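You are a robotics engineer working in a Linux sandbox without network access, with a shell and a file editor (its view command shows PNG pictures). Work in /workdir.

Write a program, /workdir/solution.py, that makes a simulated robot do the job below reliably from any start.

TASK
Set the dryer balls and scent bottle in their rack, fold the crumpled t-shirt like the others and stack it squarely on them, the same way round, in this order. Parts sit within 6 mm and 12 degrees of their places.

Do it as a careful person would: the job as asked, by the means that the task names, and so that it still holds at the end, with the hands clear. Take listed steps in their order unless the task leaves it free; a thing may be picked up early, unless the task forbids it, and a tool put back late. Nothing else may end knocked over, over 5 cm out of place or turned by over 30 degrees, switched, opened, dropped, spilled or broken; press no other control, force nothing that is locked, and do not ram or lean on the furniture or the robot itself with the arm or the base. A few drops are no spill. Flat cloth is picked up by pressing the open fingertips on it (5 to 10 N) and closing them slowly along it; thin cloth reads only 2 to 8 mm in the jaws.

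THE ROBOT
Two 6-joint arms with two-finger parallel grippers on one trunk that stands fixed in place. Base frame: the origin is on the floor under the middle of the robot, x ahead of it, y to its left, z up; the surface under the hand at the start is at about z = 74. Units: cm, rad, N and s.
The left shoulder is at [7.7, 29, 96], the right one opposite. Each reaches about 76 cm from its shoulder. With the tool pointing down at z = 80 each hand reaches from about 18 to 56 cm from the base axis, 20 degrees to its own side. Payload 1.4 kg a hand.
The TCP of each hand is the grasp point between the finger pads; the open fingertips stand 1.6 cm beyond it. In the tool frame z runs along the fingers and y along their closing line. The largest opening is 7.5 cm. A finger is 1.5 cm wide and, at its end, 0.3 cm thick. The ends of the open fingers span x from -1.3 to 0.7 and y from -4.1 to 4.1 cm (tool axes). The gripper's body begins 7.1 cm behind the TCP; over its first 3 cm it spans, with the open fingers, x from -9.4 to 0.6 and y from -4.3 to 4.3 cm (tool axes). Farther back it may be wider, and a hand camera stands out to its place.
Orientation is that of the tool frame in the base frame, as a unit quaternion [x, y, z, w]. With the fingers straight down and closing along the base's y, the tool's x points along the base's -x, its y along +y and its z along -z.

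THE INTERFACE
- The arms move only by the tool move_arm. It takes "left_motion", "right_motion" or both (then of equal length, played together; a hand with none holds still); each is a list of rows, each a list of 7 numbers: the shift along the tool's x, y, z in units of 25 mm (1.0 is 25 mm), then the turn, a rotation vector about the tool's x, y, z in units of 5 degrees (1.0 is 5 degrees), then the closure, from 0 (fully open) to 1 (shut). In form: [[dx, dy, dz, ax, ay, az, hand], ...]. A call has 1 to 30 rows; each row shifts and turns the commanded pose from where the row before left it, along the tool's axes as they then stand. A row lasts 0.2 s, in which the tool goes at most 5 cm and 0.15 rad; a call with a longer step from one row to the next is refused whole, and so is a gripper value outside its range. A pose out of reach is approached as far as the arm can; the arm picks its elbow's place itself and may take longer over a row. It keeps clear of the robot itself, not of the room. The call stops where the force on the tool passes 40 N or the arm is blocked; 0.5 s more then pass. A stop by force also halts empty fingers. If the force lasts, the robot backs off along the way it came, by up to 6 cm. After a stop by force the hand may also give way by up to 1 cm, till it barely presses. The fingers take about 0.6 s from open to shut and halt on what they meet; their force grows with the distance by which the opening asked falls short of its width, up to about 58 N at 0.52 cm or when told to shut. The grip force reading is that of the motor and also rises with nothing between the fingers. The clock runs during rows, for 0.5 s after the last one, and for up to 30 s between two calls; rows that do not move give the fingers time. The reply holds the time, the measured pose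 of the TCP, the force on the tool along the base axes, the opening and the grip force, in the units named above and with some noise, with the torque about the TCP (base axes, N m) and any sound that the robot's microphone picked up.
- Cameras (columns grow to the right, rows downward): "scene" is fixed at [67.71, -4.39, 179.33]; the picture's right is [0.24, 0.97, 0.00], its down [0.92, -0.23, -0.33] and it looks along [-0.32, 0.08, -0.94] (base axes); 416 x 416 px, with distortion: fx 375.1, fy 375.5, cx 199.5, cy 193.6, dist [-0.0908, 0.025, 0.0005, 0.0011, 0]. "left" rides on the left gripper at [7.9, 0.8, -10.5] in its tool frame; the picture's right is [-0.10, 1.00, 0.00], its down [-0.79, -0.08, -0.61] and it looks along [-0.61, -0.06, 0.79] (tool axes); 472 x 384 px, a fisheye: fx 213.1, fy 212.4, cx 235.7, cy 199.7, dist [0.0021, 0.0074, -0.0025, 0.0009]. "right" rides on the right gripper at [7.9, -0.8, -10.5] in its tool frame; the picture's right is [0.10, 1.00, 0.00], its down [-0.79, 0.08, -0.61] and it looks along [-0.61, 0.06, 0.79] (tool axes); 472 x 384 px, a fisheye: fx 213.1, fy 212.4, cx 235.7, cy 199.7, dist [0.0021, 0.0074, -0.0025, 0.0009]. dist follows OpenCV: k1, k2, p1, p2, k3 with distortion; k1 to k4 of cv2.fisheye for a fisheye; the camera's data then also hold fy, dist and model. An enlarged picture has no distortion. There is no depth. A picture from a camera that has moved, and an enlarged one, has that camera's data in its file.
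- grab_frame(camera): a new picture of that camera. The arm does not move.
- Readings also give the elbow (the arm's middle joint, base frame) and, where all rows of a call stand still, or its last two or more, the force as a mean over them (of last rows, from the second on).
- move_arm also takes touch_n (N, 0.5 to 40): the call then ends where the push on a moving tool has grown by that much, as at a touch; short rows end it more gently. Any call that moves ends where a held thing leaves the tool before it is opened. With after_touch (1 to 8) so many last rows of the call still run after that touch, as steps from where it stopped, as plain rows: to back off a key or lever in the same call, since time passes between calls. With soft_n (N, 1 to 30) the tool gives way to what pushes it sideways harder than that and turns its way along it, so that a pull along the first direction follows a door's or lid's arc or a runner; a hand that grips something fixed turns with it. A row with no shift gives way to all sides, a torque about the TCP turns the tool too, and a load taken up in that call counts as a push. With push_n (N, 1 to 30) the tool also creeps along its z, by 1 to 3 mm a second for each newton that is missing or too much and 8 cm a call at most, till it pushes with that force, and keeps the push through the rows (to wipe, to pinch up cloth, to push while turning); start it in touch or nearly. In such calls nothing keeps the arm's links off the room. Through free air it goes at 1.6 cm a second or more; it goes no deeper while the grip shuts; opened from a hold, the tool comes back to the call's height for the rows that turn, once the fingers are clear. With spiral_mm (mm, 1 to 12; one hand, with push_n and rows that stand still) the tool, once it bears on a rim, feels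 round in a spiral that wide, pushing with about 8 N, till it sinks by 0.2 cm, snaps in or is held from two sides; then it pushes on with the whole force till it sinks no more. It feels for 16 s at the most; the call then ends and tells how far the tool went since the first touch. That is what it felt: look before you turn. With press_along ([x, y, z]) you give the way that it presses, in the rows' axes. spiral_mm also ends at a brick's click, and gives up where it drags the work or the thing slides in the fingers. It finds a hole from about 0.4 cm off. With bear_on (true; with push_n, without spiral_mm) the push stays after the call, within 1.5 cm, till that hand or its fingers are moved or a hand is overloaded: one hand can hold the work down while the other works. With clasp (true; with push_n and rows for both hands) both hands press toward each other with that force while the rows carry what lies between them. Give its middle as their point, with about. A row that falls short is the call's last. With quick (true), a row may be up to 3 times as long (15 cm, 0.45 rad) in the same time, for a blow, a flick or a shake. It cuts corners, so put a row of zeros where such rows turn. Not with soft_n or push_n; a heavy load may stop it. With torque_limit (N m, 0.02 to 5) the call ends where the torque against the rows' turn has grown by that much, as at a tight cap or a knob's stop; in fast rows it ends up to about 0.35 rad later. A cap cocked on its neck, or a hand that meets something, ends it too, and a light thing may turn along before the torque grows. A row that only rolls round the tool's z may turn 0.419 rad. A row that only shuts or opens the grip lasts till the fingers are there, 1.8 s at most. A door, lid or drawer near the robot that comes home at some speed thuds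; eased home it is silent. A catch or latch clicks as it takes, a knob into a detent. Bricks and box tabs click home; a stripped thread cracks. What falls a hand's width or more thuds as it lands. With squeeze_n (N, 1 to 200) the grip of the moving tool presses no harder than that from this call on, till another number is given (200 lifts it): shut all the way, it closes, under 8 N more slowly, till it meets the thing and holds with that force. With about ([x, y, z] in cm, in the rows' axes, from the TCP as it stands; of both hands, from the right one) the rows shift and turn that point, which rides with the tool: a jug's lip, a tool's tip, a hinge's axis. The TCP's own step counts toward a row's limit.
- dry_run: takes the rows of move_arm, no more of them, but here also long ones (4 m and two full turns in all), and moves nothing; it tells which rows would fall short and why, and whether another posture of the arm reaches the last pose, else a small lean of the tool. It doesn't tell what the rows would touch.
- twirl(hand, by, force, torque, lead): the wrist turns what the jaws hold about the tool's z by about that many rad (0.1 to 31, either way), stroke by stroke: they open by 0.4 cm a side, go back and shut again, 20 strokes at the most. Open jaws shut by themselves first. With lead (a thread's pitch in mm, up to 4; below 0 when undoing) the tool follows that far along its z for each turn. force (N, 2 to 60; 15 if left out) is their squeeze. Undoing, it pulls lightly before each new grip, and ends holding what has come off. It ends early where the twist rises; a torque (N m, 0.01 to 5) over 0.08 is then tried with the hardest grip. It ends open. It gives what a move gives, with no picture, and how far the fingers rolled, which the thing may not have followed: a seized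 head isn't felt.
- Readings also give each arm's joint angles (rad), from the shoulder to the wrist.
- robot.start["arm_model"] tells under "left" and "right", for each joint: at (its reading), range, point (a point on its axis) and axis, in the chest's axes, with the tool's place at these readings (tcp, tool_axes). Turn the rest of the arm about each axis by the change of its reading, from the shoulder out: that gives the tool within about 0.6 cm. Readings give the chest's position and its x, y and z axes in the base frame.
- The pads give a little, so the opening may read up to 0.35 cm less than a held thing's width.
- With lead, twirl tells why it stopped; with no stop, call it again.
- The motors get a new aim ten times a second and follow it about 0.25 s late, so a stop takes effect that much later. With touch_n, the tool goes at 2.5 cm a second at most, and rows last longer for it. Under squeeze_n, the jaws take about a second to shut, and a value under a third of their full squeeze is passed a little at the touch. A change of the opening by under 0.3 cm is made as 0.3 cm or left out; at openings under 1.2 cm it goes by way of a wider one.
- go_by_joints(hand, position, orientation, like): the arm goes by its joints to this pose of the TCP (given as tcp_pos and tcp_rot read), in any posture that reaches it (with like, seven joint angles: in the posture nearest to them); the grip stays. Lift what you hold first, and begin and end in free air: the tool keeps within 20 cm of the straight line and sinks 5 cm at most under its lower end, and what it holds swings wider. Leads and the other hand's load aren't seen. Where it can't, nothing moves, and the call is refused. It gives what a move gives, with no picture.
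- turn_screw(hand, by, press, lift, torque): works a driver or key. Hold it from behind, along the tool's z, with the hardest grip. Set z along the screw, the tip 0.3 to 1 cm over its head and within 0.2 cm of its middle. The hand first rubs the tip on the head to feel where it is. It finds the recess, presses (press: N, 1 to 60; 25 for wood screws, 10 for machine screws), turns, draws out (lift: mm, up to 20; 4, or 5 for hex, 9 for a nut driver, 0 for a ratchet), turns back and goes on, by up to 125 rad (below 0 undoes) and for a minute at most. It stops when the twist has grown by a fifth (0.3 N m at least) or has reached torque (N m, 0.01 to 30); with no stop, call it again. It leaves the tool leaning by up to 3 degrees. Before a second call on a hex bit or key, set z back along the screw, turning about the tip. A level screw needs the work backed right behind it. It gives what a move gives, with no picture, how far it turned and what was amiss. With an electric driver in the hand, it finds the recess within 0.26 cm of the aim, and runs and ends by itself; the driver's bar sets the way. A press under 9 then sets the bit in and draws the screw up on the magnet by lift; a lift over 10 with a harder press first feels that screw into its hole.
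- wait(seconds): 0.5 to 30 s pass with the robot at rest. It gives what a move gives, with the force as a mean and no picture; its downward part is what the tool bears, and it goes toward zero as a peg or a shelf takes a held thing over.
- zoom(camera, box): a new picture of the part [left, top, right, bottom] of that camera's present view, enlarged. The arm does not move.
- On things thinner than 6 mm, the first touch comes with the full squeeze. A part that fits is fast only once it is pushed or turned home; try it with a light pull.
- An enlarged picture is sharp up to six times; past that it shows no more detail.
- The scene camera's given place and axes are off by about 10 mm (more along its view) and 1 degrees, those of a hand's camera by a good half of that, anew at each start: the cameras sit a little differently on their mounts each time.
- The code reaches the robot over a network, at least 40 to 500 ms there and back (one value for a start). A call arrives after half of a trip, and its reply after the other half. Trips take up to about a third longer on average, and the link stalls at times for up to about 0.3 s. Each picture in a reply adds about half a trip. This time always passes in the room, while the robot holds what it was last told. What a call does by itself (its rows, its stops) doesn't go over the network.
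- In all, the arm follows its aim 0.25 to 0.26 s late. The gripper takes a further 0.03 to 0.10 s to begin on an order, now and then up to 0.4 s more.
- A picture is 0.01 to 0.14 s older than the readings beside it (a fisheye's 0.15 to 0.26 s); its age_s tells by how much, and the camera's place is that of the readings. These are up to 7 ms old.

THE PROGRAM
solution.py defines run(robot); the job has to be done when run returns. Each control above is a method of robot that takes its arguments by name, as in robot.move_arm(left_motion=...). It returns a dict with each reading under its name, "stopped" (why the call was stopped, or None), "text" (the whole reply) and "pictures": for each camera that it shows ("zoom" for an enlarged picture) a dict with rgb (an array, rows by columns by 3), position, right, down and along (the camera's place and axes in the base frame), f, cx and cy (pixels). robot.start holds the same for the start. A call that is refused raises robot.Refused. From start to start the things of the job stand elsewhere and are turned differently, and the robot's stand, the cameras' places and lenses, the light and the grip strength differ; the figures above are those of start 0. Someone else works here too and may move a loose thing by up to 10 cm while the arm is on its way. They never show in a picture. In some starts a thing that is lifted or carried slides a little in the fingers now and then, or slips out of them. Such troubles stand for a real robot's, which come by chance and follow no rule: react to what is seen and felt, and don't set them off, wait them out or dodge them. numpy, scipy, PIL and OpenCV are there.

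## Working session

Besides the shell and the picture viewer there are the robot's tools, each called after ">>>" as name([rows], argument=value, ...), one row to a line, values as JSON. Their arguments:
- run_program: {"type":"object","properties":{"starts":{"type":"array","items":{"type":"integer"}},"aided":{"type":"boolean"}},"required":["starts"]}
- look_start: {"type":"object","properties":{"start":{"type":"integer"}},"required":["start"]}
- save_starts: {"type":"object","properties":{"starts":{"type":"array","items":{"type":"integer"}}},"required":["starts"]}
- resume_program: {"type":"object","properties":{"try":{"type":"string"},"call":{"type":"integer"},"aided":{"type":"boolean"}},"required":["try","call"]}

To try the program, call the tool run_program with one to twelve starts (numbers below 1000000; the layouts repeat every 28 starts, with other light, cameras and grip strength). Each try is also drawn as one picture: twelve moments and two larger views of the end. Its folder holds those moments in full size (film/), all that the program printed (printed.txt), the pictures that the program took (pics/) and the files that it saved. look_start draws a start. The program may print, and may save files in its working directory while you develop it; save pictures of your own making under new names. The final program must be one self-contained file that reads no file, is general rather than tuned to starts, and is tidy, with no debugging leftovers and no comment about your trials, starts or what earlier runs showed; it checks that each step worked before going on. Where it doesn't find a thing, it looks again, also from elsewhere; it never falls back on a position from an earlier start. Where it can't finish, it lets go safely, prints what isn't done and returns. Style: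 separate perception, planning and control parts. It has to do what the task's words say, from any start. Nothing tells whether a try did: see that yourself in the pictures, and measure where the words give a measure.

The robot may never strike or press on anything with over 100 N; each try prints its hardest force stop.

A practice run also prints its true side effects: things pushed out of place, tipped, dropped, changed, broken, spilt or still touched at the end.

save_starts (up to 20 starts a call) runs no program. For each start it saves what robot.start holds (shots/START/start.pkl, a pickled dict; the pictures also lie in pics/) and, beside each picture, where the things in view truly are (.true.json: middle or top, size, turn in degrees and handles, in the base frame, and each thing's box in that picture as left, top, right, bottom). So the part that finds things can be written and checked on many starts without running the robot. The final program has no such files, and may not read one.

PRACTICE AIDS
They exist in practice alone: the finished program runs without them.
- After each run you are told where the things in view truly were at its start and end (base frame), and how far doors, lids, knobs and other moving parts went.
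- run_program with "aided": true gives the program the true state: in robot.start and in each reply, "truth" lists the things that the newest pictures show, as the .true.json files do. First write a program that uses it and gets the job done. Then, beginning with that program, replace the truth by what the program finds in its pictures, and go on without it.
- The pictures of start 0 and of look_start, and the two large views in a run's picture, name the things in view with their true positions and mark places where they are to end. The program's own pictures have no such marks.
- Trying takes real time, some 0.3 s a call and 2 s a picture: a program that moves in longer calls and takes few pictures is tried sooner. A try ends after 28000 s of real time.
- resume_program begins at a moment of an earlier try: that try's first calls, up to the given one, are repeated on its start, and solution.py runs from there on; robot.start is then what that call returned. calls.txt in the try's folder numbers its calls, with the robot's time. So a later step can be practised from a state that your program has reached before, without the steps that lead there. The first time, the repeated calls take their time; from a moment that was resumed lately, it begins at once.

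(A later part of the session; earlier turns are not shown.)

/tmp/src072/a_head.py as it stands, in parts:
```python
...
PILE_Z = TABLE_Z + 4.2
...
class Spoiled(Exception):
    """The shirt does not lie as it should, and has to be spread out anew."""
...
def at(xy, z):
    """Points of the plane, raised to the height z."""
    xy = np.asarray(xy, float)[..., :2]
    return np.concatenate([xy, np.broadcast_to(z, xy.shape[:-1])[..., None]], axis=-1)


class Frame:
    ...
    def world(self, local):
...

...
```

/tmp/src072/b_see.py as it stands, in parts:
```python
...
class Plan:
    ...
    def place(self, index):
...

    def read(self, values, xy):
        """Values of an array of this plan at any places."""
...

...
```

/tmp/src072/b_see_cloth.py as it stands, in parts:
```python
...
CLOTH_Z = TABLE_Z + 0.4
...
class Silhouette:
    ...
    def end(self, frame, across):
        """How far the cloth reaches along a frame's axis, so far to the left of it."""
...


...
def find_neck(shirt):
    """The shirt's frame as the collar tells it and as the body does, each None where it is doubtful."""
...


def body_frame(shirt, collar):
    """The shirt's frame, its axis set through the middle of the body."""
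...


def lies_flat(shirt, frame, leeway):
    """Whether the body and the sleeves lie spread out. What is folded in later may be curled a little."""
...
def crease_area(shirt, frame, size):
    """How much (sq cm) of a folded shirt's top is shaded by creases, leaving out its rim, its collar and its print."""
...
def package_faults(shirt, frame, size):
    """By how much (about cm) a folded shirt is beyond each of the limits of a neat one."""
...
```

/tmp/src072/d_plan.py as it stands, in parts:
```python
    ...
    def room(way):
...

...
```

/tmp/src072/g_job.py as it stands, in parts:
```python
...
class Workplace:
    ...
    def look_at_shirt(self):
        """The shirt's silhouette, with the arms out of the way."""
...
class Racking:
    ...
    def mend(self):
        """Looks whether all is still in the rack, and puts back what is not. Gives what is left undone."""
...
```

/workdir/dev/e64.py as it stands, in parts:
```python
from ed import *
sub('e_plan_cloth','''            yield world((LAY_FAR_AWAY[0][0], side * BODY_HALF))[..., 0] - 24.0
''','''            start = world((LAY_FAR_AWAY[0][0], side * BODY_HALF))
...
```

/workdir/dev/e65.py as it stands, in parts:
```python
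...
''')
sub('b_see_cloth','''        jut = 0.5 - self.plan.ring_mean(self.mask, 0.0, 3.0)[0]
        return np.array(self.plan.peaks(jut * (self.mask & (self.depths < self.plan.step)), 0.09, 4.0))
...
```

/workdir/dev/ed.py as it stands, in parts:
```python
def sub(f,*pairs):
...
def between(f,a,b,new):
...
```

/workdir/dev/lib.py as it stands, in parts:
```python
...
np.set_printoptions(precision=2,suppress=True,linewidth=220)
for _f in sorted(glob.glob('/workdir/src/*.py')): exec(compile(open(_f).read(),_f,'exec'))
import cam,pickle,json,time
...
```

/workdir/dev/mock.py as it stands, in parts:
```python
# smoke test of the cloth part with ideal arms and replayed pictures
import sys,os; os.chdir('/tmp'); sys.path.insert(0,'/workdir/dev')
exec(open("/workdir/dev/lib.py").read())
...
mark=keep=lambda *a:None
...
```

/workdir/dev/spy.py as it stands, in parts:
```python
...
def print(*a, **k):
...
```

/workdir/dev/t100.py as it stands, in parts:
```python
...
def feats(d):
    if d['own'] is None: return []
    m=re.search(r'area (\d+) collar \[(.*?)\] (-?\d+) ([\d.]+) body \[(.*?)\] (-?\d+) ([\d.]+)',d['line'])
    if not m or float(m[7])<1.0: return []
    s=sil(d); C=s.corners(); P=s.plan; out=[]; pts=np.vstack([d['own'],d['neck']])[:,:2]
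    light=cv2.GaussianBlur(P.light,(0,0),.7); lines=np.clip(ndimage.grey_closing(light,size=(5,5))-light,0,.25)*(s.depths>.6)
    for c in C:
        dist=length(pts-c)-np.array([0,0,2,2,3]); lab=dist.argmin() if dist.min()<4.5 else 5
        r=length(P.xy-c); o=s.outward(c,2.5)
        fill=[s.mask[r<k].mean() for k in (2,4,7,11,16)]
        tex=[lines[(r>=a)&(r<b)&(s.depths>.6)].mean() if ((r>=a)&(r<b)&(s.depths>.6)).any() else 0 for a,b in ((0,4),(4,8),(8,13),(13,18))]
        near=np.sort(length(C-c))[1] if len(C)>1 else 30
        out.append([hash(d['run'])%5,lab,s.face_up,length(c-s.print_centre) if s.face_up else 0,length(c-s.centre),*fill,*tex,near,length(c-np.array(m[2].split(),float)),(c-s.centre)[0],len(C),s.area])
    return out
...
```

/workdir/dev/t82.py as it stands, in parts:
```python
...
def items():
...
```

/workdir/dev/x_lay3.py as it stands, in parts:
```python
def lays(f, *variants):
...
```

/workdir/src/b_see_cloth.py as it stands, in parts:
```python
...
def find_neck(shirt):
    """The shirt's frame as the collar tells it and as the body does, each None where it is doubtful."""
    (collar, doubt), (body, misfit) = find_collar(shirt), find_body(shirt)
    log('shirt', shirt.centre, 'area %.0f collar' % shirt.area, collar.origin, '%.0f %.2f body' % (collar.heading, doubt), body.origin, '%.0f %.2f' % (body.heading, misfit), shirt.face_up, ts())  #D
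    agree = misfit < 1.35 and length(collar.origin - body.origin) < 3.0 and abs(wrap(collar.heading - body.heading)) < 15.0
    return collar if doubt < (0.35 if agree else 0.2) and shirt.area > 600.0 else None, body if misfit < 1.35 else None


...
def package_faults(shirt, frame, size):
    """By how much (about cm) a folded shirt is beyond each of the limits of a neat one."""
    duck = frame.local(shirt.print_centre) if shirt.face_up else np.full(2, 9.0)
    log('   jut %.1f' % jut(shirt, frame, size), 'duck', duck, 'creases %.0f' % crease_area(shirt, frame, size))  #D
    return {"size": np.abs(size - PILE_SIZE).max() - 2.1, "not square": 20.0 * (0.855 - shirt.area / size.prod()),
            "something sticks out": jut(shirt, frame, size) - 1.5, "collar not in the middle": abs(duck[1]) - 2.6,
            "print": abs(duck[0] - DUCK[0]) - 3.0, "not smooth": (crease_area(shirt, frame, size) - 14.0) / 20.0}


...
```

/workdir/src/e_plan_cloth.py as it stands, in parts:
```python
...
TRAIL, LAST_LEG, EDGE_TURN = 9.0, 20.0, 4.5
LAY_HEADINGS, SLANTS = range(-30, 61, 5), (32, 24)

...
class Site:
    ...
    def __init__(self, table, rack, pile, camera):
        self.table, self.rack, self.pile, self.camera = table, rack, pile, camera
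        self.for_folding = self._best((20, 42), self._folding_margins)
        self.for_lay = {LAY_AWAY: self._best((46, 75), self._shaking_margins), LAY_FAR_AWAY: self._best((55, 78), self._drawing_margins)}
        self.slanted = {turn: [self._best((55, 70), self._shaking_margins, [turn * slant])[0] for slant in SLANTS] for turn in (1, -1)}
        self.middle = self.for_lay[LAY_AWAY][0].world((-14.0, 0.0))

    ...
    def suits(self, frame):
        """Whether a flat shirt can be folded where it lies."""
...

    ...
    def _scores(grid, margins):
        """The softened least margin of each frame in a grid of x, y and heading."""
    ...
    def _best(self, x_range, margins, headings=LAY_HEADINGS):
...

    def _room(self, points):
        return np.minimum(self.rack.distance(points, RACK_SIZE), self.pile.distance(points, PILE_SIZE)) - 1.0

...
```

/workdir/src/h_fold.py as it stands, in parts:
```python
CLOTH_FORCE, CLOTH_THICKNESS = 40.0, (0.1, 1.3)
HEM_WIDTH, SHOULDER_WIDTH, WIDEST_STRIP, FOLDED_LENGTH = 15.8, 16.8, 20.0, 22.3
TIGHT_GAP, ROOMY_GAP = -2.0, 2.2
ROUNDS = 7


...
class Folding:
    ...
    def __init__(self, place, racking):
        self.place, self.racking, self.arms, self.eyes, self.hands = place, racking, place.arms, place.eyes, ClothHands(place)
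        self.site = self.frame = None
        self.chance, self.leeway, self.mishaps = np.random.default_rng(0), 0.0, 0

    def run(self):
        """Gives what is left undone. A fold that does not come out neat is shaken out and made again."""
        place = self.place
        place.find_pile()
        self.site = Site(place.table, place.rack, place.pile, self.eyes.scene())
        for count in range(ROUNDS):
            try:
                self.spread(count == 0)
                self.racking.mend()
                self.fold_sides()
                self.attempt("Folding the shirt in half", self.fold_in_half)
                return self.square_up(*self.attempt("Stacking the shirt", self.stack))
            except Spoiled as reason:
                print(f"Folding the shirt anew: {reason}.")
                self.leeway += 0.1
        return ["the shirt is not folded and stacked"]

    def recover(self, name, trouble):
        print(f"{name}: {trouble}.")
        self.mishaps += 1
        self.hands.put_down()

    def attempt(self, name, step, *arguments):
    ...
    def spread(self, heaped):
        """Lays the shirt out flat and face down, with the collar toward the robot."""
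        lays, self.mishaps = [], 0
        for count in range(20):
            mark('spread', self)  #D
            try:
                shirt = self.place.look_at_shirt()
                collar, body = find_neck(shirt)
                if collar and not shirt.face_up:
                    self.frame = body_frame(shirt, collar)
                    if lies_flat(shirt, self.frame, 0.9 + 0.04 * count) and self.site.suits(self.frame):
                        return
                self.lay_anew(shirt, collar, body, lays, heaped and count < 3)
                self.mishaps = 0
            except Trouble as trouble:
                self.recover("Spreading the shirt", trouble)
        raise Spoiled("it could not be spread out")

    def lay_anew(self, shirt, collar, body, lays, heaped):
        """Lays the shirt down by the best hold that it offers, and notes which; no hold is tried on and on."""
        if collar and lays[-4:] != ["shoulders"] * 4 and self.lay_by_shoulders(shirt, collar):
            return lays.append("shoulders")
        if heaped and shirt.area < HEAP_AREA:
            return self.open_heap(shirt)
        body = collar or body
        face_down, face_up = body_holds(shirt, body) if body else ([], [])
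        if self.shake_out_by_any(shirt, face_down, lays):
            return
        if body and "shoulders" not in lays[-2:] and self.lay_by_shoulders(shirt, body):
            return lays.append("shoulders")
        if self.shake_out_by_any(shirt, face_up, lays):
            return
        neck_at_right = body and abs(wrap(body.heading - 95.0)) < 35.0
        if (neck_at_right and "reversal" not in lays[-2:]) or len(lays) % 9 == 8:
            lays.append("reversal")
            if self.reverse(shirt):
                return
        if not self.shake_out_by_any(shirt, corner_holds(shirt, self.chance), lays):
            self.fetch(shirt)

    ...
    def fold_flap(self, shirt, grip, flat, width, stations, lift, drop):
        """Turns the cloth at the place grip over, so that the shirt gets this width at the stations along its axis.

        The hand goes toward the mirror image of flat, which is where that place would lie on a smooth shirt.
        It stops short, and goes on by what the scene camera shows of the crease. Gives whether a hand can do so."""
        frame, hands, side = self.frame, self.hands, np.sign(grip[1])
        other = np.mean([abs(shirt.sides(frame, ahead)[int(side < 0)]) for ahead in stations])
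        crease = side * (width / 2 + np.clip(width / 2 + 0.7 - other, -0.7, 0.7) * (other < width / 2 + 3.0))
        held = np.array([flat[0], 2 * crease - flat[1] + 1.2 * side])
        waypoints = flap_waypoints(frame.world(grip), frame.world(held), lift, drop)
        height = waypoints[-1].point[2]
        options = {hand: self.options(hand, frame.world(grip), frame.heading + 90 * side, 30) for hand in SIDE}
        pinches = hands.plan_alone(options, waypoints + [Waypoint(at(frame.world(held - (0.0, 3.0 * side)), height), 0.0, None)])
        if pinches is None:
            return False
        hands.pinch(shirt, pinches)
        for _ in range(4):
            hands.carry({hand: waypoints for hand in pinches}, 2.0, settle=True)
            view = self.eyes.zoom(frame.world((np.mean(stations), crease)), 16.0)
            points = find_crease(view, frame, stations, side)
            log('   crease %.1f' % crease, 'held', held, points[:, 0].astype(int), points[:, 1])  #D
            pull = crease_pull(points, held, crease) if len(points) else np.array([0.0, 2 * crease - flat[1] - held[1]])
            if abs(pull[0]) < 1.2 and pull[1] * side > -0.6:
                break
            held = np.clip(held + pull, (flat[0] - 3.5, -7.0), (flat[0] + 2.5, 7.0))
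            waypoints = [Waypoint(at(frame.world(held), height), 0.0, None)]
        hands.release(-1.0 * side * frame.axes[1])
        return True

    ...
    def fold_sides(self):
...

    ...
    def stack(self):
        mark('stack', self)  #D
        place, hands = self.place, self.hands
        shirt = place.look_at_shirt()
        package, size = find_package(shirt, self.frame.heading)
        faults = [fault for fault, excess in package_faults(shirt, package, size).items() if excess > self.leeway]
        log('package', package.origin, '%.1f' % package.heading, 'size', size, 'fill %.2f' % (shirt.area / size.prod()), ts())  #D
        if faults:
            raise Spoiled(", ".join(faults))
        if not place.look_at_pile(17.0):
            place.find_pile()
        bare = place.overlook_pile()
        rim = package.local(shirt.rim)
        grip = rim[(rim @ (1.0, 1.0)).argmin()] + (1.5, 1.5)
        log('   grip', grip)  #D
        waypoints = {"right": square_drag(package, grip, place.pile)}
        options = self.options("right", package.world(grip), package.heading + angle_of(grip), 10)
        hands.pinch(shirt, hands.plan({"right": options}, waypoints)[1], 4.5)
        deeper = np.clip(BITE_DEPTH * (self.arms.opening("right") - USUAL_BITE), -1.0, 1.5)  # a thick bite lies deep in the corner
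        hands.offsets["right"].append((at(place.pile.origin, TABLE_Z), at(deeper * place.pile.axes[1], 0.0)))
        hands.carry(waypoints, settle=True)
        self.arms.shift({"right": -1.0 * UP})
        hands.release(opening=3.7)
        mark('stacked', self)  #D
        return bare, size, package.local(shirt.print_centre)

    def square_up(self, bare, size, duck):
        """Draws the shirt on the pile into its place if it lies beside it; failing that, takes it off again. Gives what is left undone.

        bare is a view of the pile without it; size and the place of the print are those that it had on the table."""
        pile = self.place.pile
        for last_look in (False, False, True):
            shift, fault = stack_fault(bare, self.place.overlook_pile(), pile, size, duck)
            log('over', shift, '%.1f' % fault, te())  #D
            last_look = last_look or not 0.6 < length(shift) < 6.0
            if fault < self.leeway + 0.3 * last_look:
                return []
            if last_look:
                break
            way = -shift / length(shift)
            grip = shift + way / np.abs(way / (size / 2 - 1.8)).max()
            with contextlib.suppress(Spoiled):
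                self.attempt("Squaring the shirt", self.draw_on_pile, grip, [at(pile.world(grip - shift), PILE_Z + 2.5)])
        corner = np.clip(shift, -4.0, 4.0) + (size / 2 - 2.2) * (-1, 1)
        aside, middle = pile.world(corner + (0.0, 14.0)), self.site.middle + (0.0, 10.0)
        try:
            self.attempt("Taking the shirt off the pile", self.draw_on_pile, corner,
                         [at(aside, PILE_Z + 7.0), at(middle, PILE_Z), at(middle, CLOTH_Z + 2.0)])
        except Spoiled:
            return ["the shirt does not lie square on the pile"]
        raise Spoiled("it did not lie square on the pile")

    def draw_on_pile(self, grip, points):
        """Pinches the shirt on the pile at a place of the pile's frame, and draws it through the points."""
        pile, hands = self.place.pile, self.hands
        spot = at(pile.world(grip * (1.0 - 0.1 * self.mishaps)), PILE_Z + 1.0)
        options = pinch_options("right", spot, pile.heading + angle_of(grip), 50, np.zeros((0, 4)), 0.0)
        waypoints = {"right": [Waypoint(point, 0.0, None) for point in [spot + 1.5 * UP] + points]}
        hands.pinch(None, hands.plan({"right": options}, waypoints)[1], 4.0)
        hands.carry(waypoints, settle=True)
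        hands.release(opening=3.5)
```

```bash
cd /workdir; cat > /tmp/e.py <<'EOF'
import sys; sys.path.insert(0,'/workdir/dev')
from ed import *
sub('e_plan_cloth','''range(-30, 61, 5), (32, 24)''','''range(-30, 61, 5), (32, 24, 16)''',
'''        self.slanted = {turn: [self._best((55, 70), self._shaking_margins, [turn * slant])[0] for slant in SLANTS] for turn in (1, -1)}
''','''        self.slanted = {turn: self._slanted(turn) for turn in (1, -1)}
''',
'''    def _room(self, points):''','''    def _slanted(self, turn):
        """Frames for a lay away from the robot that are turned to one side as far as there is room."""
        frames = [self._best((55, 70), self._shaking_margins, [turn * slant])[0] for slant in SLANTS]
        scores = self._scores(np.array([(*frame.origin, frame.heading) for frame in frames]), self._shaking_margins)
        return [frame for frame, score in zip(frames, scores) if score > -3.3][:2]

    def _room(self, points):''')
sub('b_see_cloth','''    return collar if doubt < (0.35 if agree else 0.2) and shirt.area > 600.0 else None, body if misfit < 1.35 else None''',
'''    body = body if misfit < 1.35 else None
    most_doubt = 0.35 if agree else 0.2 if body else 0.26
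    return collar if doubt < most_doubt and shirt.area > 600.0 else None, body''',
'''(crease_area(shirt, frame, size) - 14.0)''','''(crease_area(shirt, frame, size) - 17.0)''')
sub('h_fold','''= 15.8, 16.8, 20.0, 22.3''','''= 16.2, 17.1, 20.0, 22.3''',
'''ROUNDS = 7
''','''PATIENCE, TIME_TO_REFOLD = 2400.0, 500.0  # s
''',
'''np.clip(width / 2 + 0.7 - other, -0.7, 0.7)''','''np.clip(width / 2 + 0.3 - other, -0.7, 0.2)''',
'''        self.chance, self.leeway, self.mishaps = np.random.default_rng(0), 0.0, 0
''','''        self.chance, self.leeway, self.mishaps, self.flaws = np.random.default_rng(0), 0.0, 0, []
''')
between('h_fold','''        for count in range(ROUNDS):''','''    def recover(self, name, trouble):''','''        heaped = True
        while self.spread(heaped):
            heaped, self.flaws = False, []
            self.racking.mend()
            try:
                self.fold_sides()
                self.attempt("Folding the shirt in half", self.fold_in_half)
                self.square_up(*self.attempt("Stacking the shirt", self.stack))
                return self.flaws
            except Spoiled as reason:
                print(f"Folding the shirt anew: {reason}.")
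                self.leeway = min(self.leeway + 0.1, 0.3)
        return ["the shirt is not folded and stacked"]

    def time_left(self):
        return PATIENCE - self.arms.reading["time_s"]

''')
between('h_fold','''        """Lays the shirt out flat and face down, with the collar toward the robot."""''','''    def lay_anew(''','''        """Lays the shirt out flat and face down, with the collar toward the robot. Gives whether that worked."""
        lays, self.mishaps = [], 0
        for count in itertools.count():
            mark('spread', self)  #D
            try:
                shirt = self.place.look_at_shirt()
                collar, body = find_neck(shirt)
                if collar and not shirt.face_up:
                    self.frame = body_frame(shirt, collar)
                    leeway = 0.9 + 0.06 * lays[-4:].count("shoulders") + 0.01 * min(count, 30)
                    if lies_flat(shirt, self.frame, leeway) and self.site.suits(self.frame):
                        return True
                if self.time_left() < 0.0:
                    return False
                self.lay_anew(shirt, collar, body, lays, heaped and count < 3)
                self.mishaps = 0
            except Trouble as trouble:
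                self.recover("Spreading the shirt", trouble)
                if self.mishaps >= 15:
                    return False

''')
sub('h_fold','''        if faults:
            raise Spoiled(", ".join(faults))
''','''        if faults and self.time_left() > TIME_TO_REFOLD:
            raise Spoiled(", ".join(faults))
        self.flaws = [f"the shirt is not folded neatly ({fault})" for fault in faults]
''',
'''failing that, takes it off again. Gives what is left undone.''','''failing that, takes it off again.''',
'''                return []
            if last_look:''','''                return
            if last_look:''')
between('h_fold','''        corner = np.clip(shift, -4.0, 4.0)''','''    def draw_on_pile(''','''        if self.time_left() > TIME_TO_REFOLD and self.take_off_pile(shift, size):
            raise Spoiled("it did not lie square on the pile")
        self.flaws.append("the shirt does not lie square on the pile")

    def take_off_pile(self, shift, size):
        """Draws the shirt back onto the table. Gives whether that worked."""
        corner = np.clip(shift, -4.0, 4.0) + (size / 2 - 2.2) * (-1, 1)
        aside, middle = self.place.pile.world(corner + (0.0, 14.0)), self.site.middle + (0.0, 10.0)
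        try:
            self.attempt("Taking the shirt off the pile", self.draw_on_pile, corner,
                         [at(aside, PILE_Z + 7.0), at(middle, PILE_Z), at(middle, CLOTH_Z + 2.0)])
        except Spoiled:
            return False
        return True

''')
EOF
python /tmp/e.py; cat dev/ed.py; cat dev/mock.py; sed -n 1,227p src/a_head.py
```

```text
def sub(f,*pairs):
    f='/workdir/src/'+f.replace('.py','')+'.py'; s=open(f).read()
    for a,b in zip(pairs[::2],pairs[1::2]):
        assert s.count(a)==1,(f,s.count(a),a[:70]); s=s.replace(a,b)
    open(f,'w').write(s)
def between(f,a,b,new):
    f='/workdir/src/'+f.replace('.py','')+'.py'; s=open(f).read(); assert s.count(a)==1,(f,s.count(a),a); i=s.index(a); j=s.index(b,i+1) if b else len(s)
    open(f,'w').write(s[:i]+new+s[j:])
# smoke test of the cloth part with ideal arms and replayed pictures
import sys,os; os.chdir('/tmp'); sys.path.insert(0,'/workdir/dev')
exec(open("/workdir/dev/lib.py").read())
exec(open('/workdir/dev/spy.py').read().replace("open('log.txt', 'a')","sys.stdout"))
mark=keep=lambda *a:None
RUN='048/0'; line=[l for l in open('/workdir/runs/048_start0/marks.txt') if l.startswith('spread')][0]; state=eval(line.split(' ',2)[2])
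class Fake:
    Refused=ValueError
    def __init__(s): s.start=cam.load(0); s.p=dict(state['arms']['aim']); s.o={h:7.5 for h in SIDE}
    def r(s,**k):
        d=dict(stopped=None,time_s=0,text='every',pictures=s.start['pictures'])
        for h,(p,R) in s.p.items(): d.update({h+'_tcp_pos':[p[0],p[1],max(p[2],74-(R@FINGERTIP)[2])],h+'_tcp_rot':Rotation.from_matrix(R).as_quat(),h+'_opening':s.o[h],h+'_ft_force':[0,0,0],h+'_joint angles':[0]*7})
        return d
    def move_arm(s,**k):
        for h in SIDE:
            for row in k.get(h+'_motion',[]):
                assert length(row[:3])<=2 and length(row[3:6])*5<8.6 and len(k[h+'_motion'])<=30
                p,R=s.p[h]; s.p[h]=Pose(p+R@np.array(row[:3])*2.5,R@turn_about(np.radians(5)*np.array(row[3:6]))); s.o[h]=max(.2,7.5*(1-row[6]))
        return s.r()
    def dry_run(s,**k): assert len(k['left_motion'])<=30; return s.r()
    wait=grab_frame=go_by_joints=r
f=restore(Fake(),0,{k:{n:v for n,v in d.items() if n!='shakes'} for k,d in state.items()})
seq=iter(eval(sys.argv[1]) if len(sys.argv)>1 else [159,187,203,203,218,232,244,257]+[280]*9)
def look():
    n=next(seq); print('LOOK',n); return find_shirt(getview(RUN,n),(48,-8),36,f.place.pile)
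f.place.look_at_shirt=look; f.eyes.zoom=lambda *a:getview(RUN,270); f.eyes.hand=lambda h:getview(RUN,303 if f.arms.aim['right'].pos[2]<0 else 277)
f.hands.sight=lambda h,s,spot:spot; f.hands.keep=None; package_faults=lambda *a:{}; f.hands.miss=lambda *a:np.zeros(3); f.place.find_pile=lambda:None; f.place.look_at_pile=lambda *a:True
f.racking.mend=lambda:[]; f.place.overlook_pile=lambda:f.arms.travel({'right':overlook('right',at(f.place.pile.origin,PILE_Z))}); _F=iter([(np.array([2.,-2.]),1.),(np.array([0.,3.]),1.),(np.array([0.,3.]),1.)]); stack_fault=lambda *a:next(_F); ROUNDS=1
t=time.time(); _print(f.run(),time.time()-t)
"""Rack the dryer balls and the scent bottle, fold the t-shirt and stack it on the pile.

The file has five parts: geometry, perception, planning, control and the job itself.
Lengths are in cm and angles in degrees, in the robot's base frame, unless a name says otherwise.
"""
import contextlib
import itertools
import math
import re
import time
from collections import namedtuple

import cv2
import numpy as np
from scipy import ndimage
from scipy.optimize import least_squares
from scipy.spatial.transform import Rotation

SIDE = {"left": 1.0, "right": -1.0}
OTHER = {"left": "right", "right": "left"}
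TABLE_Z = 74.0
UP = np.array([0.0, 0.0, 1.0])

BALL_RADIUS = 2.6
BALL_Z = TABLE_Z + BALL_RADIUS
SEATED_BALL_Z = TABLE_Z + 3.5
BOTTLE_RADIUS, BOTTLE_HEIGHT = 1.2, 6.4
CAP_RADIUS, CAP_FOOT = 0.9, 4.7

RACK_SIZE = (13.2, 24.4)
RACK_Z = TABLE_Z + 1.8
SEATS = np.array([(u, v) for v in (-8.8, -2.1, 4.6) for u in (-3.4, 3.4)])
SEAT_RADIUS, SEAT_PITCH = 2.0, 6.7
SOCKET = np.array([0.0, 10.2])
SOCKET_RADIUS, SOCKET_DEPTH = 1.35, 1.3

PILE_SIZE = (22.9, 18.9)
PILE_Z = TABLE_Z + 4.2


class Trouble(Exception):
    """A step did not work out."""


class Spoiled(Exception):
    """The shirt does not lie as it should, and has to be spread out anew."""


# ----------------------------------------------------------------------------------------------
# Geometry
# ----------------------------------------------------------------------------------------------

def unit(angle):
    return np.array([math.cos(math.radians(angle)), math.sin(math.radians(angle))])


def angle_of(vector):
    return math.degrees(math.atan2(vector[1], vector[0]))


def wrap(angle, period=360.0):
    return (angle + period / 2) % period - period / 2


def length(vector):
    return np.linalg.norm(vector, axis=-1)


def first(items):
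    return items[0]


def last(items):
    return items[-1]


def at(xy, z):
    """Points of the plane, raised to the height z."""
    xy = np.asarray(xy, float)[..., :2]
    return np.concatenate([xy, np.broadcast_to(z, xy.shape[:-1])[..., None]], axis=-1)


class Frame:
    """A place and a heading on the table."""

    def __init__(self, origin, heading):
        self.origin, self.heading = np.array(origin[:2], float), float(heading)
        self.axes = np.array([unit(heading), unit(heading + 90)])

    def world(self, local):
        return self.origin + np.asarray(local, float) @ self.axes

    def local(self, world):
        return (np.asarray(world, float)[..., :2] - self.origin) @ self.axes.T

    def distance(self, world, size):
        """Signed distance of points from the rectangle of this size round the origin."""
        beyond = np.abs(self.local(world)) - np.array(size) / 2
        return length(np.maximum(beyond, 0)) + np.minimum(beyond.max(axis=-1), 0)


def turn_about(vector):
    """The rotation matrix of a rotation vector in rad."""
    return cv2.Rodrigues(np.asarray(vector, float))[0]


def attitude(yaw, lean=(0.0, 0.0)):
    """A hand pointing down, closing along yaw + 90, its fingers leaning toward the vector lean."""
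    c, s = unit(yaw)
    upright = np.array([[-c, -s, 0.0], [-s, c, 0.0], [0.0, 0.0, -1.0]])
    return turn_about(np.radians([lean[1], -lean[0], 0.0])) @ upright


def yaw_and_lean(rot):
    """The inverse of attitude."""
    fingers = rot[:, 2]
    lean = unit(angle_of(fingers)) * math.degrees(math.acos(min(1.0, max(-1.0, -fingers[2]))))
    upright = turn_about(np.radians([-lean[1], lean[0], 0.0])) @ rot
    return angle_of(-upright[:, 0]), lean


Pose = namedtuple("Pose", "pos rot")

JOINT_LOW = (-2.583, -1.536, 0.5, -1.536, 0.035, -2.059)
JOINT_HIGH = (3.019, 2.059, 3.054, 1.536, 3.107, 2.059)
UPPER_ARM, FOREARM, WRIST_LINK, ELBOW_BEND = 26.4, 25.225, 7.4, 0.2402
WRIST = np.array([-4.4, 0.0, -16.63])
FINGERTIP, HAND_CAMERA = np.array([-0.3, 0.0, 1.6]), np.array([7.9, 0.0, -10.5])


def arm_base(hand):
    return np.array([6.0, 30.0 * SIDE[hand]])


def bearing(hand, point):
    return angle_of(np.asarray(point)[:2] - arm_base(hand))


def stretch(hand, point):
    """How far a point lies from the arm's upright axis."""
    return length(np.asarray(point)[..., :2] - arm_base(hand))


def joints(hand, pose):
    """The joint angles (rad) that give this pose, or None if it is too far."""
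    side = SIDE[hand]
    wx, wy, wz = (pose.pos + pose.rot @ WRIST - (6.0, 30.0 * side, 96.0)).tolist()
    swing = math.atan2(wy, wx)
    c, s = math.cos(swing), math.sin(swing)
    (xx, yx, zx), (xy, yy, zy), (_, _, zz) = pose.rot.tolist()
    pitch = math.atan2(zx * c + zy * s, zz) % (2 * math.pi)
    out = math.hypot(wx, wy) - 2.0 - WRIST_LINK * math.sin(pitch)
    up = wz - WRIST_LINK * math.cos(pitch)
    cosine = (out ** 2 + up ** 2 - UPPER_ARM ** 2 - FOREARM ** 2) / (2 * UPPER_ARM * FOREARM)
    if abs(cosine) >= 1:
        return None
    bend = math.acos(cosine)
    shoulder = math.atan2(out, up) - math.atan2(FOREARM * math.sin(bend), UPPER_ARM + FOREARM * cosine)
    elbow = bend + ELBOW_BEND
    sway = math.asin(max(-1.0, min(1.0, zy * c - zx * s)))
    roll = math.atan2(xy * c - xx * s, yy * c - yx * s)
    return -side * swing, shoulder, elbow, pitch - shoulder - elbow, math.pi / 2 + side * sway, -side * roll


def body_gap(pose):
    """The free space between a hand and the robot's stand, trunk and shoulders."""
    centres, radii = hand_balls(pose)
    x, y, z = centres.T
    stand = np.maximum(x - 18.3, np.maximum(z - 86.3, np.abs(y) - 44.0)) + STAND_ALLOWANCES
    trunk = np.maximum(x - np.interp(z, (94.0, 99.0), (10.0, 14.5)), np.abs(y) - 20.0)
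    shoulder = np.hypot(x - 7.7, np.abs(y) - 30.0) - 6.0 + np.maximum(z - 99.0, 0.0)
    return (np.minimum(np.minimum(stand, trunk), shoulder) - radii).min()


def finger_overlap(pose, opening):
    """How far the fingertips come closer to the robot's stand than it allows; above it, they may."""
    tips = pose.pos + np.array([(x, side * (opening / 2 + 0.4), 1.6) for x in (-1.3, 0.7) for side in (-1, 1)]) @ pose.rot.T
    return (16.9 - tips[:, 0]).max() - max(0.0, tips[:, 2].min() - 87.0) / 2 - max(0.0, abs(pose.pos[1]) - 48.0) / 2


def reachable(hand, pose, margin=0.06):
    """Whether the arm can take this pose, clear of its joints' ends and of the robot's body."""
    angles = joints(hand, pose)
    if angles is None or not all(lo + margin < q < hi - margin for lo, q, hi in zip(JOINT_LOW, angles, JOINT_HIGH)):
        return False
    return pose.pos[0] > 38.0 or body_gap(pose) > 25.0 * margin


HAND_BALLS = np.array([  # x, y, z in the tool frame and radius of the balls that fill a hand
    (-1.5, 0.0, -3.5, 2.0), (-1.5, -3.0, -8.5, 2.2), (-1.5, 3.0, -8.5, 2.2), (-7.2, -2.2, -8.8, 2.2),
    (-7.2, 2.2, -8.8, 2.2), (-4.4, 0.0, -11.0, 4.6), (-4.4, 0.0, -16.6, 5.0), (8.2, 0.0, -10.8, 2.0),
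    (3.5, 0.0, -13.5, 1.2)])
STAND_ALLOWANCES = np.array([1.4, 0.0, 0.0, 0.0, 0.0, 0.0, 0.0, 1.2, 0.0])  # the fingers and the camera may pass closer
HAND_CORNERS = np.array([  # the same for the parts of a hand that stand out most
    (2.2, -3.8, 0.6, 1.4), (2.2, 3.8, 0.6, 1.4), (-7.7, -2.1, -3.8, 0.7), (-7.7, 2.1, -3.8, 0.7), (0.9, -6.4, -6.0, 0.5), (0.9, 6.4, -6.0, 0.5),
    (-8.6, -5.4, -6.5, 1.2), (-8.6, 5.4, -6.5, 1.2), (-4.7, 0.0, -8.0, 2.0), (3.4, 0.0, -12.4, 0.7), (9.7, 0.0, -12.5, 0.5), (7.6, 0.0, -14.0, 0.3)])
ARM_RADII = np.array([3.65, 3.45, 5.0, 5.0, 4.5, 4.5, 4.5, 5.0])


def hand_balls(pose, balls=HAND_BALLS):
    return pose.pos + balls[:, :3] @ pose.rot.T, balls[:, 3]


def arm_balls(hand, pose, balls=HAND_BALLS):
    """Centres and radii of balls that cover the hand, the wrist and the forearm."""
    centres, radii = hand_balls(pose, balls)
    swing, shoulder, elbow, wrist = (joints(hand, pose) or (-SIDE[hand] * math.radians(bearing(hand, pose.pos)), 1.4, 0.3, 0.0))[:4]
    out, pitch = at(unit(math.degrees(-SIDE[hand] * swing)), 0.0), shoulder + elbow + wrist
    joint = at(arm_base(hand), 96.0) + 2.0 * out + UPPER_ARM * (math.sin(shoulder) * out + math.cos(shoulder) * UP)
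    middle, down = pose.pos + pose.rot @ WRIST, math.sin(pitch) * out + math.cos(pitch) * UP
    motor = middle - 6.5 * (math.cos(pitch) * out - math.sin(pitch) * UP)
    forearm = joint + np.outer((0.93, 0.7, 0.47, 0.23, 0.0), middle - WRIST_LINK * down - joint)
    return np.vstack([centres, motor, middle, middle - 6.3 * down, forearm]), np.append(radii, ARM_RADII)


def arm_gap(left, right):
    """The free space between the two arms at these poses."""
    (a, ra), (b, rb) = arm_balls("left", left, HAND_CORNERS), arm_balls("right", right, HAND_CORNERS)
    return (length(a[:, None] - b) - ra[:, None] - rb).min()


def drawn_together(left, right, by):
    """The two poses, each moved by so much along the line between the arms' nearest parts."""
    (a, ra), (b, rb) = arm_balls("left", left, HAND_CORNERS), arm_balls("right", right, HAND_CORNERS)
    i, j = np.unravel_index((length(a[:, None] - b) - ra[:, None] - rb).argmin(), (len(a), len(b)))
    way = by * (b[j] - a[i]) / length(b[j] - a[i])
    return Pose(left.pos + way, left.rot), Pose(right.pos - way, right.rot)
```

```bash
cd /workdir; cat > /tmp/e.py <<'EOF'
import sys; sys.path.insert(0,'/workdir/dev')
from ed import *
sub('h_fold','''        while self.spread(heaped):''','''        while self.time_left() > 0.0 and self.spread(heaped):''',
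'''                if collar and not shirt.face_up:
                    self.frame = body_frame''','''                if count and collar and not shirt.face_up:
                    self.frame = body_frame''',
'''        faults = [fault for fault, excess in package_faults(shirt, package, size).items() if excess > self.leeway]
''','''        excesses = package_faults(shirt, package, size)
        faults = [fault for fault, excess in excesses.items() if excess > self.leeway]
''',
'''        if faults and self.time_left() > TIME_TO_REFOLD:''','''        if faults and (self.time_left() > TIME_TO_REFOLD or max(excesses.values()) > 1.0):''')
EOF
python /tmp/e.py
sed -i "s/d=dict(stopped=None,time_s=0,/s.t=getattr(s,'t',0)+1; d=dict(stopped=None,time_s=s.t*1.,/; s/; ROUNDS=1/; PATIENCE=int(sys.argv[2]) if len(sys.argv)>2 else 300/" dev/mock.py; timeout 300 python dev/mock.py 2>&1 | tail -12 | cut -c1-160
cat > dev/wrap.py <<'EOF'
# wraps long lines of the source parts; the syntax tree must stay the same
import ast,io,tokenize,sys,glob
W=120
KIND={'for':0,'if':1.2,'else':1.0,'or':.8,'and':.9,'+':2,'-':2,'&':2,'|':2,'>':2.6,'<':2.6,'*':3,'/':3,'@':3.2}
def scan(src):
    stack=[]; prev=None; out=[]
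    for t in tokenize.generate_tokens(io.StringIO(src).readline):
        if t.type in (tokenize.NL,tokenize.COMMENT,tokenize.INDENT,tokenize.DEDENT): continue
        out.append((t,prev,tuple(stack)))
        if t.type==tokenize.OP and t.string in '([{': stack.append(t.start)
        if t.type==tokenize.OP and t.string in ')]}': stack.pop()
        prev=t
    return out
def fstring_spans(T):
    d=0; inside=set()
    for k,(t,_,_) in enumerate(T):
        n=tokenize.tok_name[t.type]
        if d: inside.add(k)
        d+=(n=='FSTRING_START')-(n=='FSTRING_END')
    return inside
def best(src,r):
    L=src.split('\n'); line=L[r-1]; T=scan(src); F=fstring_spans(T); opts=[]
    for k,(t,p,st) in enumerate(T):
        if t.start[0]!=r or p is None or p.end[0]!=r or not st or k in F: continue
        binary=p.type in (tokenize.NAME,tokenize.NUMBER,tokenize.STRING) and p.string not in ('in','if','else','return') or p.string in ')]}'
        kind=.5 if p.string==',' else KIND.get(t.string) if binary else None
        if kind is None or p.end[1]>W or t.string in ')]}': continue
        rest=L[st[-1][0]-1][st[-1][1]:]
        if p.string==',' and any(u.string=='for' and s==st for u,_,s in T[:k] if u.start[0]>=st[-1][0]): continue
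        ind=st[-1][1]+1
        if st[-1][0]<r and line[:len(line)-len(line.lstrip())] and T[[u.start[0] for u,_,_ in T].index(r)][2]==st: ind=len(line)-len(line.lstrip())
        new=ind+len(line)-t.start[1]
        if new>len(line)-4: continue
        opts.append((2.2*len(st)+kind+(2.5 if new>W else 0)+.012*max(new,p.end[1])+(1.0 if len(line)-t.start[1]<10 else 0)+.01*ind,p.end[1],t.start[1],ind))
    return min(opts,default=None)
def apply(src,r,o):
    _,a,b,ind=o; L=src.split('\n'); T=scan(src); seen=set()
    for t,p,st in T:
        if t.start[0]>r and t.start[0] not in seen:
            seen.add(t.start[0])
            if not st: break
            if any(s[0]==r and s[1]>=b for s in st):
                l=L[t.start[0]-1]; L[t.start[0]-1]=' '*(len(l)-len(l.lstrip())+ind-b)+l.lstrip()
    L[r-1:r]=[L[r-1][:a],' '*ind+L[r-1][b:]]
    return '\n'.join(L)
def bracketed(src,r):
    L=src.split('\n')
    for n in ast.walk(ast.parse(src)):
        v=n.value if isinstance(n,(ast.Return,ast.Assign,ast.AugAssign)) else None
        if v is not None and n.lineno==n.end_lineno==r and isinstance(v,(ast.BinOp,ast.BoolOp,ast.IfExp,ast.Tuple,ast.Compare)):
            l=L[r-1]; L[r-1]=l[:v.col_offset]+'('+l[v.col_offset:v.end_col_offset]+')'+l[v.end_col_offset:]; return '\n'.join(L)
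for f in sorted(glob.glob('/workdir/src/*.py')):
    src=open(f).read(); tree=ast.dump(ast.parse(src)); r=0
    while r<src.count('\n'):
        r+=1; line=src.split('\n')[r-1]
        if len(line)<=W or line.endswith('#D'): continue
        c=[(o[0],s,o) for s in [src] for o in [best(s,r)] if o]+[(o[0]-.8,s,o) for s in [bracketed(src,r)] if s for o in [best(s,r)] if o]
        if '  # ' in line or not c: print('MANUAL',f[13:],r,line.strip()); continue
        _,s,o=min(c,key=lambda x:x[0]); src=apply(s,r,o)
    assert ast.dump(ast.parse(src))==tree,f
    if len(sys.argv)>1: open(f,'w').write(src)
EOF
python dev/wrap.py
```

```text
109 109.0 over [ 2. -2.] 1.0 
109 109.0   pinch {'right': (array([ 49.5, -47.1]), 405, 0, 0.9)}
119 119.0    press {'right': 'r47 0.0/0 0.0/0s 0.0/0s 0.0/0s 0.0/0s 0.0/0s 0.4/0s 1.2/0'}
120 120.0    shut [0.2]
121 121.0    carried {'right': (array([0., 0., 0.]), 0.2)}
124 124.0 over [0. 3.] 1.0 
124 124.0   pinch {'right': (array([ 56.3, -59.2]), 360, 31, 0.6)}
134 134.0    press {'right': 'r58 0.0/0 0.0/0s 0.0/0s 0.0/0s 0.0/0s 0.1/0s 1.2/0 1.7/0'}
135 135.0    shut [0.2]
136 136.0    carried {'right': (array([ 0., -0.,  0.]), 0.2)}
139 139.0 over [0. 3.] 1.0 
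['the shirt does not lie square on the pile'] 16.98926854133606
MANUAL b_see.py 381 """A frame of the rack and those that it may be mistaken for, as the seats repeat: a row on or back, or end for end."""
MANUAL b_see_cloth.py 123 """How little the cloth at a notch of the rim looks like a collar: a dark rib with a seam, between two sloping shoulders."""
MANUAL b_see_cloth.py 154 """The frame of a shirt that lies roughly open, told by its whole outline, and the mean misfit. Its ends may be tucked in."""
MANUAL b_see_cloth.py 253 """How far the cloth at the height z reaches back and right, and ahead and left, in a frame; and where its print lies."""
MANUAL b_see_cloth.py 298 """The frame of the folded shirt whose top lies at the height z, told by its print and its outline, and the match."""
MANUAL b_see_cloth.py 327 bare and stacked are views from one place, before and after; the shirt has this size and its print at the place duck."""
MANUAL d_plan.py 104 """A path that rises clear of the things on the table, swings round the arm's axis, so far to its own side, and comes down.
MANUAL d_plan.py 128 """The legs of paths that take the hands to their goals clear of each other: together or in turn, straight or round the outside."""
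MANUAL d_plan.py 206 """The grip at a point that keeps best clear of the obstacles and of failed poses, with little tilt and roll, or None."""
MANUAL d_plan.py 235 """The score and the grips that take a fallen bottle by its body and stand it on a spot, or else lay it there crosswise, or None."""
MANUAL e_plan_cloth.py 134 """The places on the shoulders that lie so far from the tips of the collar; the left hand's first, for a lay that ends face down."""
MANUAL e_plan_cloth.py 145 """The holds of a roughly open shirt that leave it face down, and those that leave it face up, the most promising first.
MANUAL e_plan_cloth.py 147 A lay away from the robot turns the shirt over if it lies ahead of the hands. The shoulders are best taken from a shirt
MANUAL e_plan_cloth.py 148 that lies face down with its collar toward the robot, or face up with its collar away; a slanted lay turns it that way."""
MANUAL e_plan_cloth.py 192 """A way that lifts the shirt by a corner and lays it down from right to left, so that this corner lies at the place end."""
MANUAL e_plan_cloth.py 213 """How to move the held edge of a flap so that its crease, now through the points, comes to lie at this distance from the axis."""
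MANUAL e_plan_cloth.py 222 """Where each hand takes the neck end of the strip (in its frame): beside the collar, short of the rounded corner."""
MANUAL e_plan_cloth.py 231 """Both hands' waypoints at the neck, for stations of distance along the shirt, height and share of the wrist's turn."""
MANUAL e_plan_cloth.py 244 """A way that draws a folded shirt by a grip at its corner onto the pile. Its last leg comes from this direction of the pile's frame.
MANUAL f_control.py 36 """Whether the robot lets the two hands follow these paths together, even if each strays by margin toward the other."""
MANUAL f_control.py 68 """Leads the hands along their paths, in step with each other. A stiff joint may block an arm; it then starts anew."""
MANUAL f_control.py 106 """Lowers the hands, which have just come down to about this height over the table, till they bear on it, by most N or so.
MANUAL g_job.py 88 """How much it looks like the bottle standing at its socket and like it lying near, and its cap's offset or None."""
MANUAL g_job.py 308 """The hand's view, where it shows a hole of the rack, and the turn that levels it. Follows a rack that has moved."""
MANUAL g_job.py 517 """Sets the bottle upright in its socket, pressing it down; it leans hardly more than by the slant it came with."""
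MANUAL g_job.py 579 """Tells from above whether the bottle stands right in its socket, wrong, or not there. Gives its foot and axis."""
MANUAL h_fold.py 15 """By how much the arm's readings differ from the scene camera's view near a point, as learned at the pinches."""
MANUAL h_fold.py 79 """Brings the fingertips down on their spots. Mends the aims, which are in the arms' readings, where they miss."""
MANUAL h_fold.py 290 """Shakes a heap out by its corners on the near side. If the hands cannot take both, draws the left one out first."""
MANUAL h_fold.py 345 """Lifts the shirt by a hold, draws the hands apart and lays it down away from the robot. Gives whether the arms can do so."""
MANUAL h_fold.py 526 deeper = np.clip(BITE_DEPTH * (self.arms.opening("right") - USUAL_BITE), -1.0, 1.5)  # a thick bite lies deep in the corner
```

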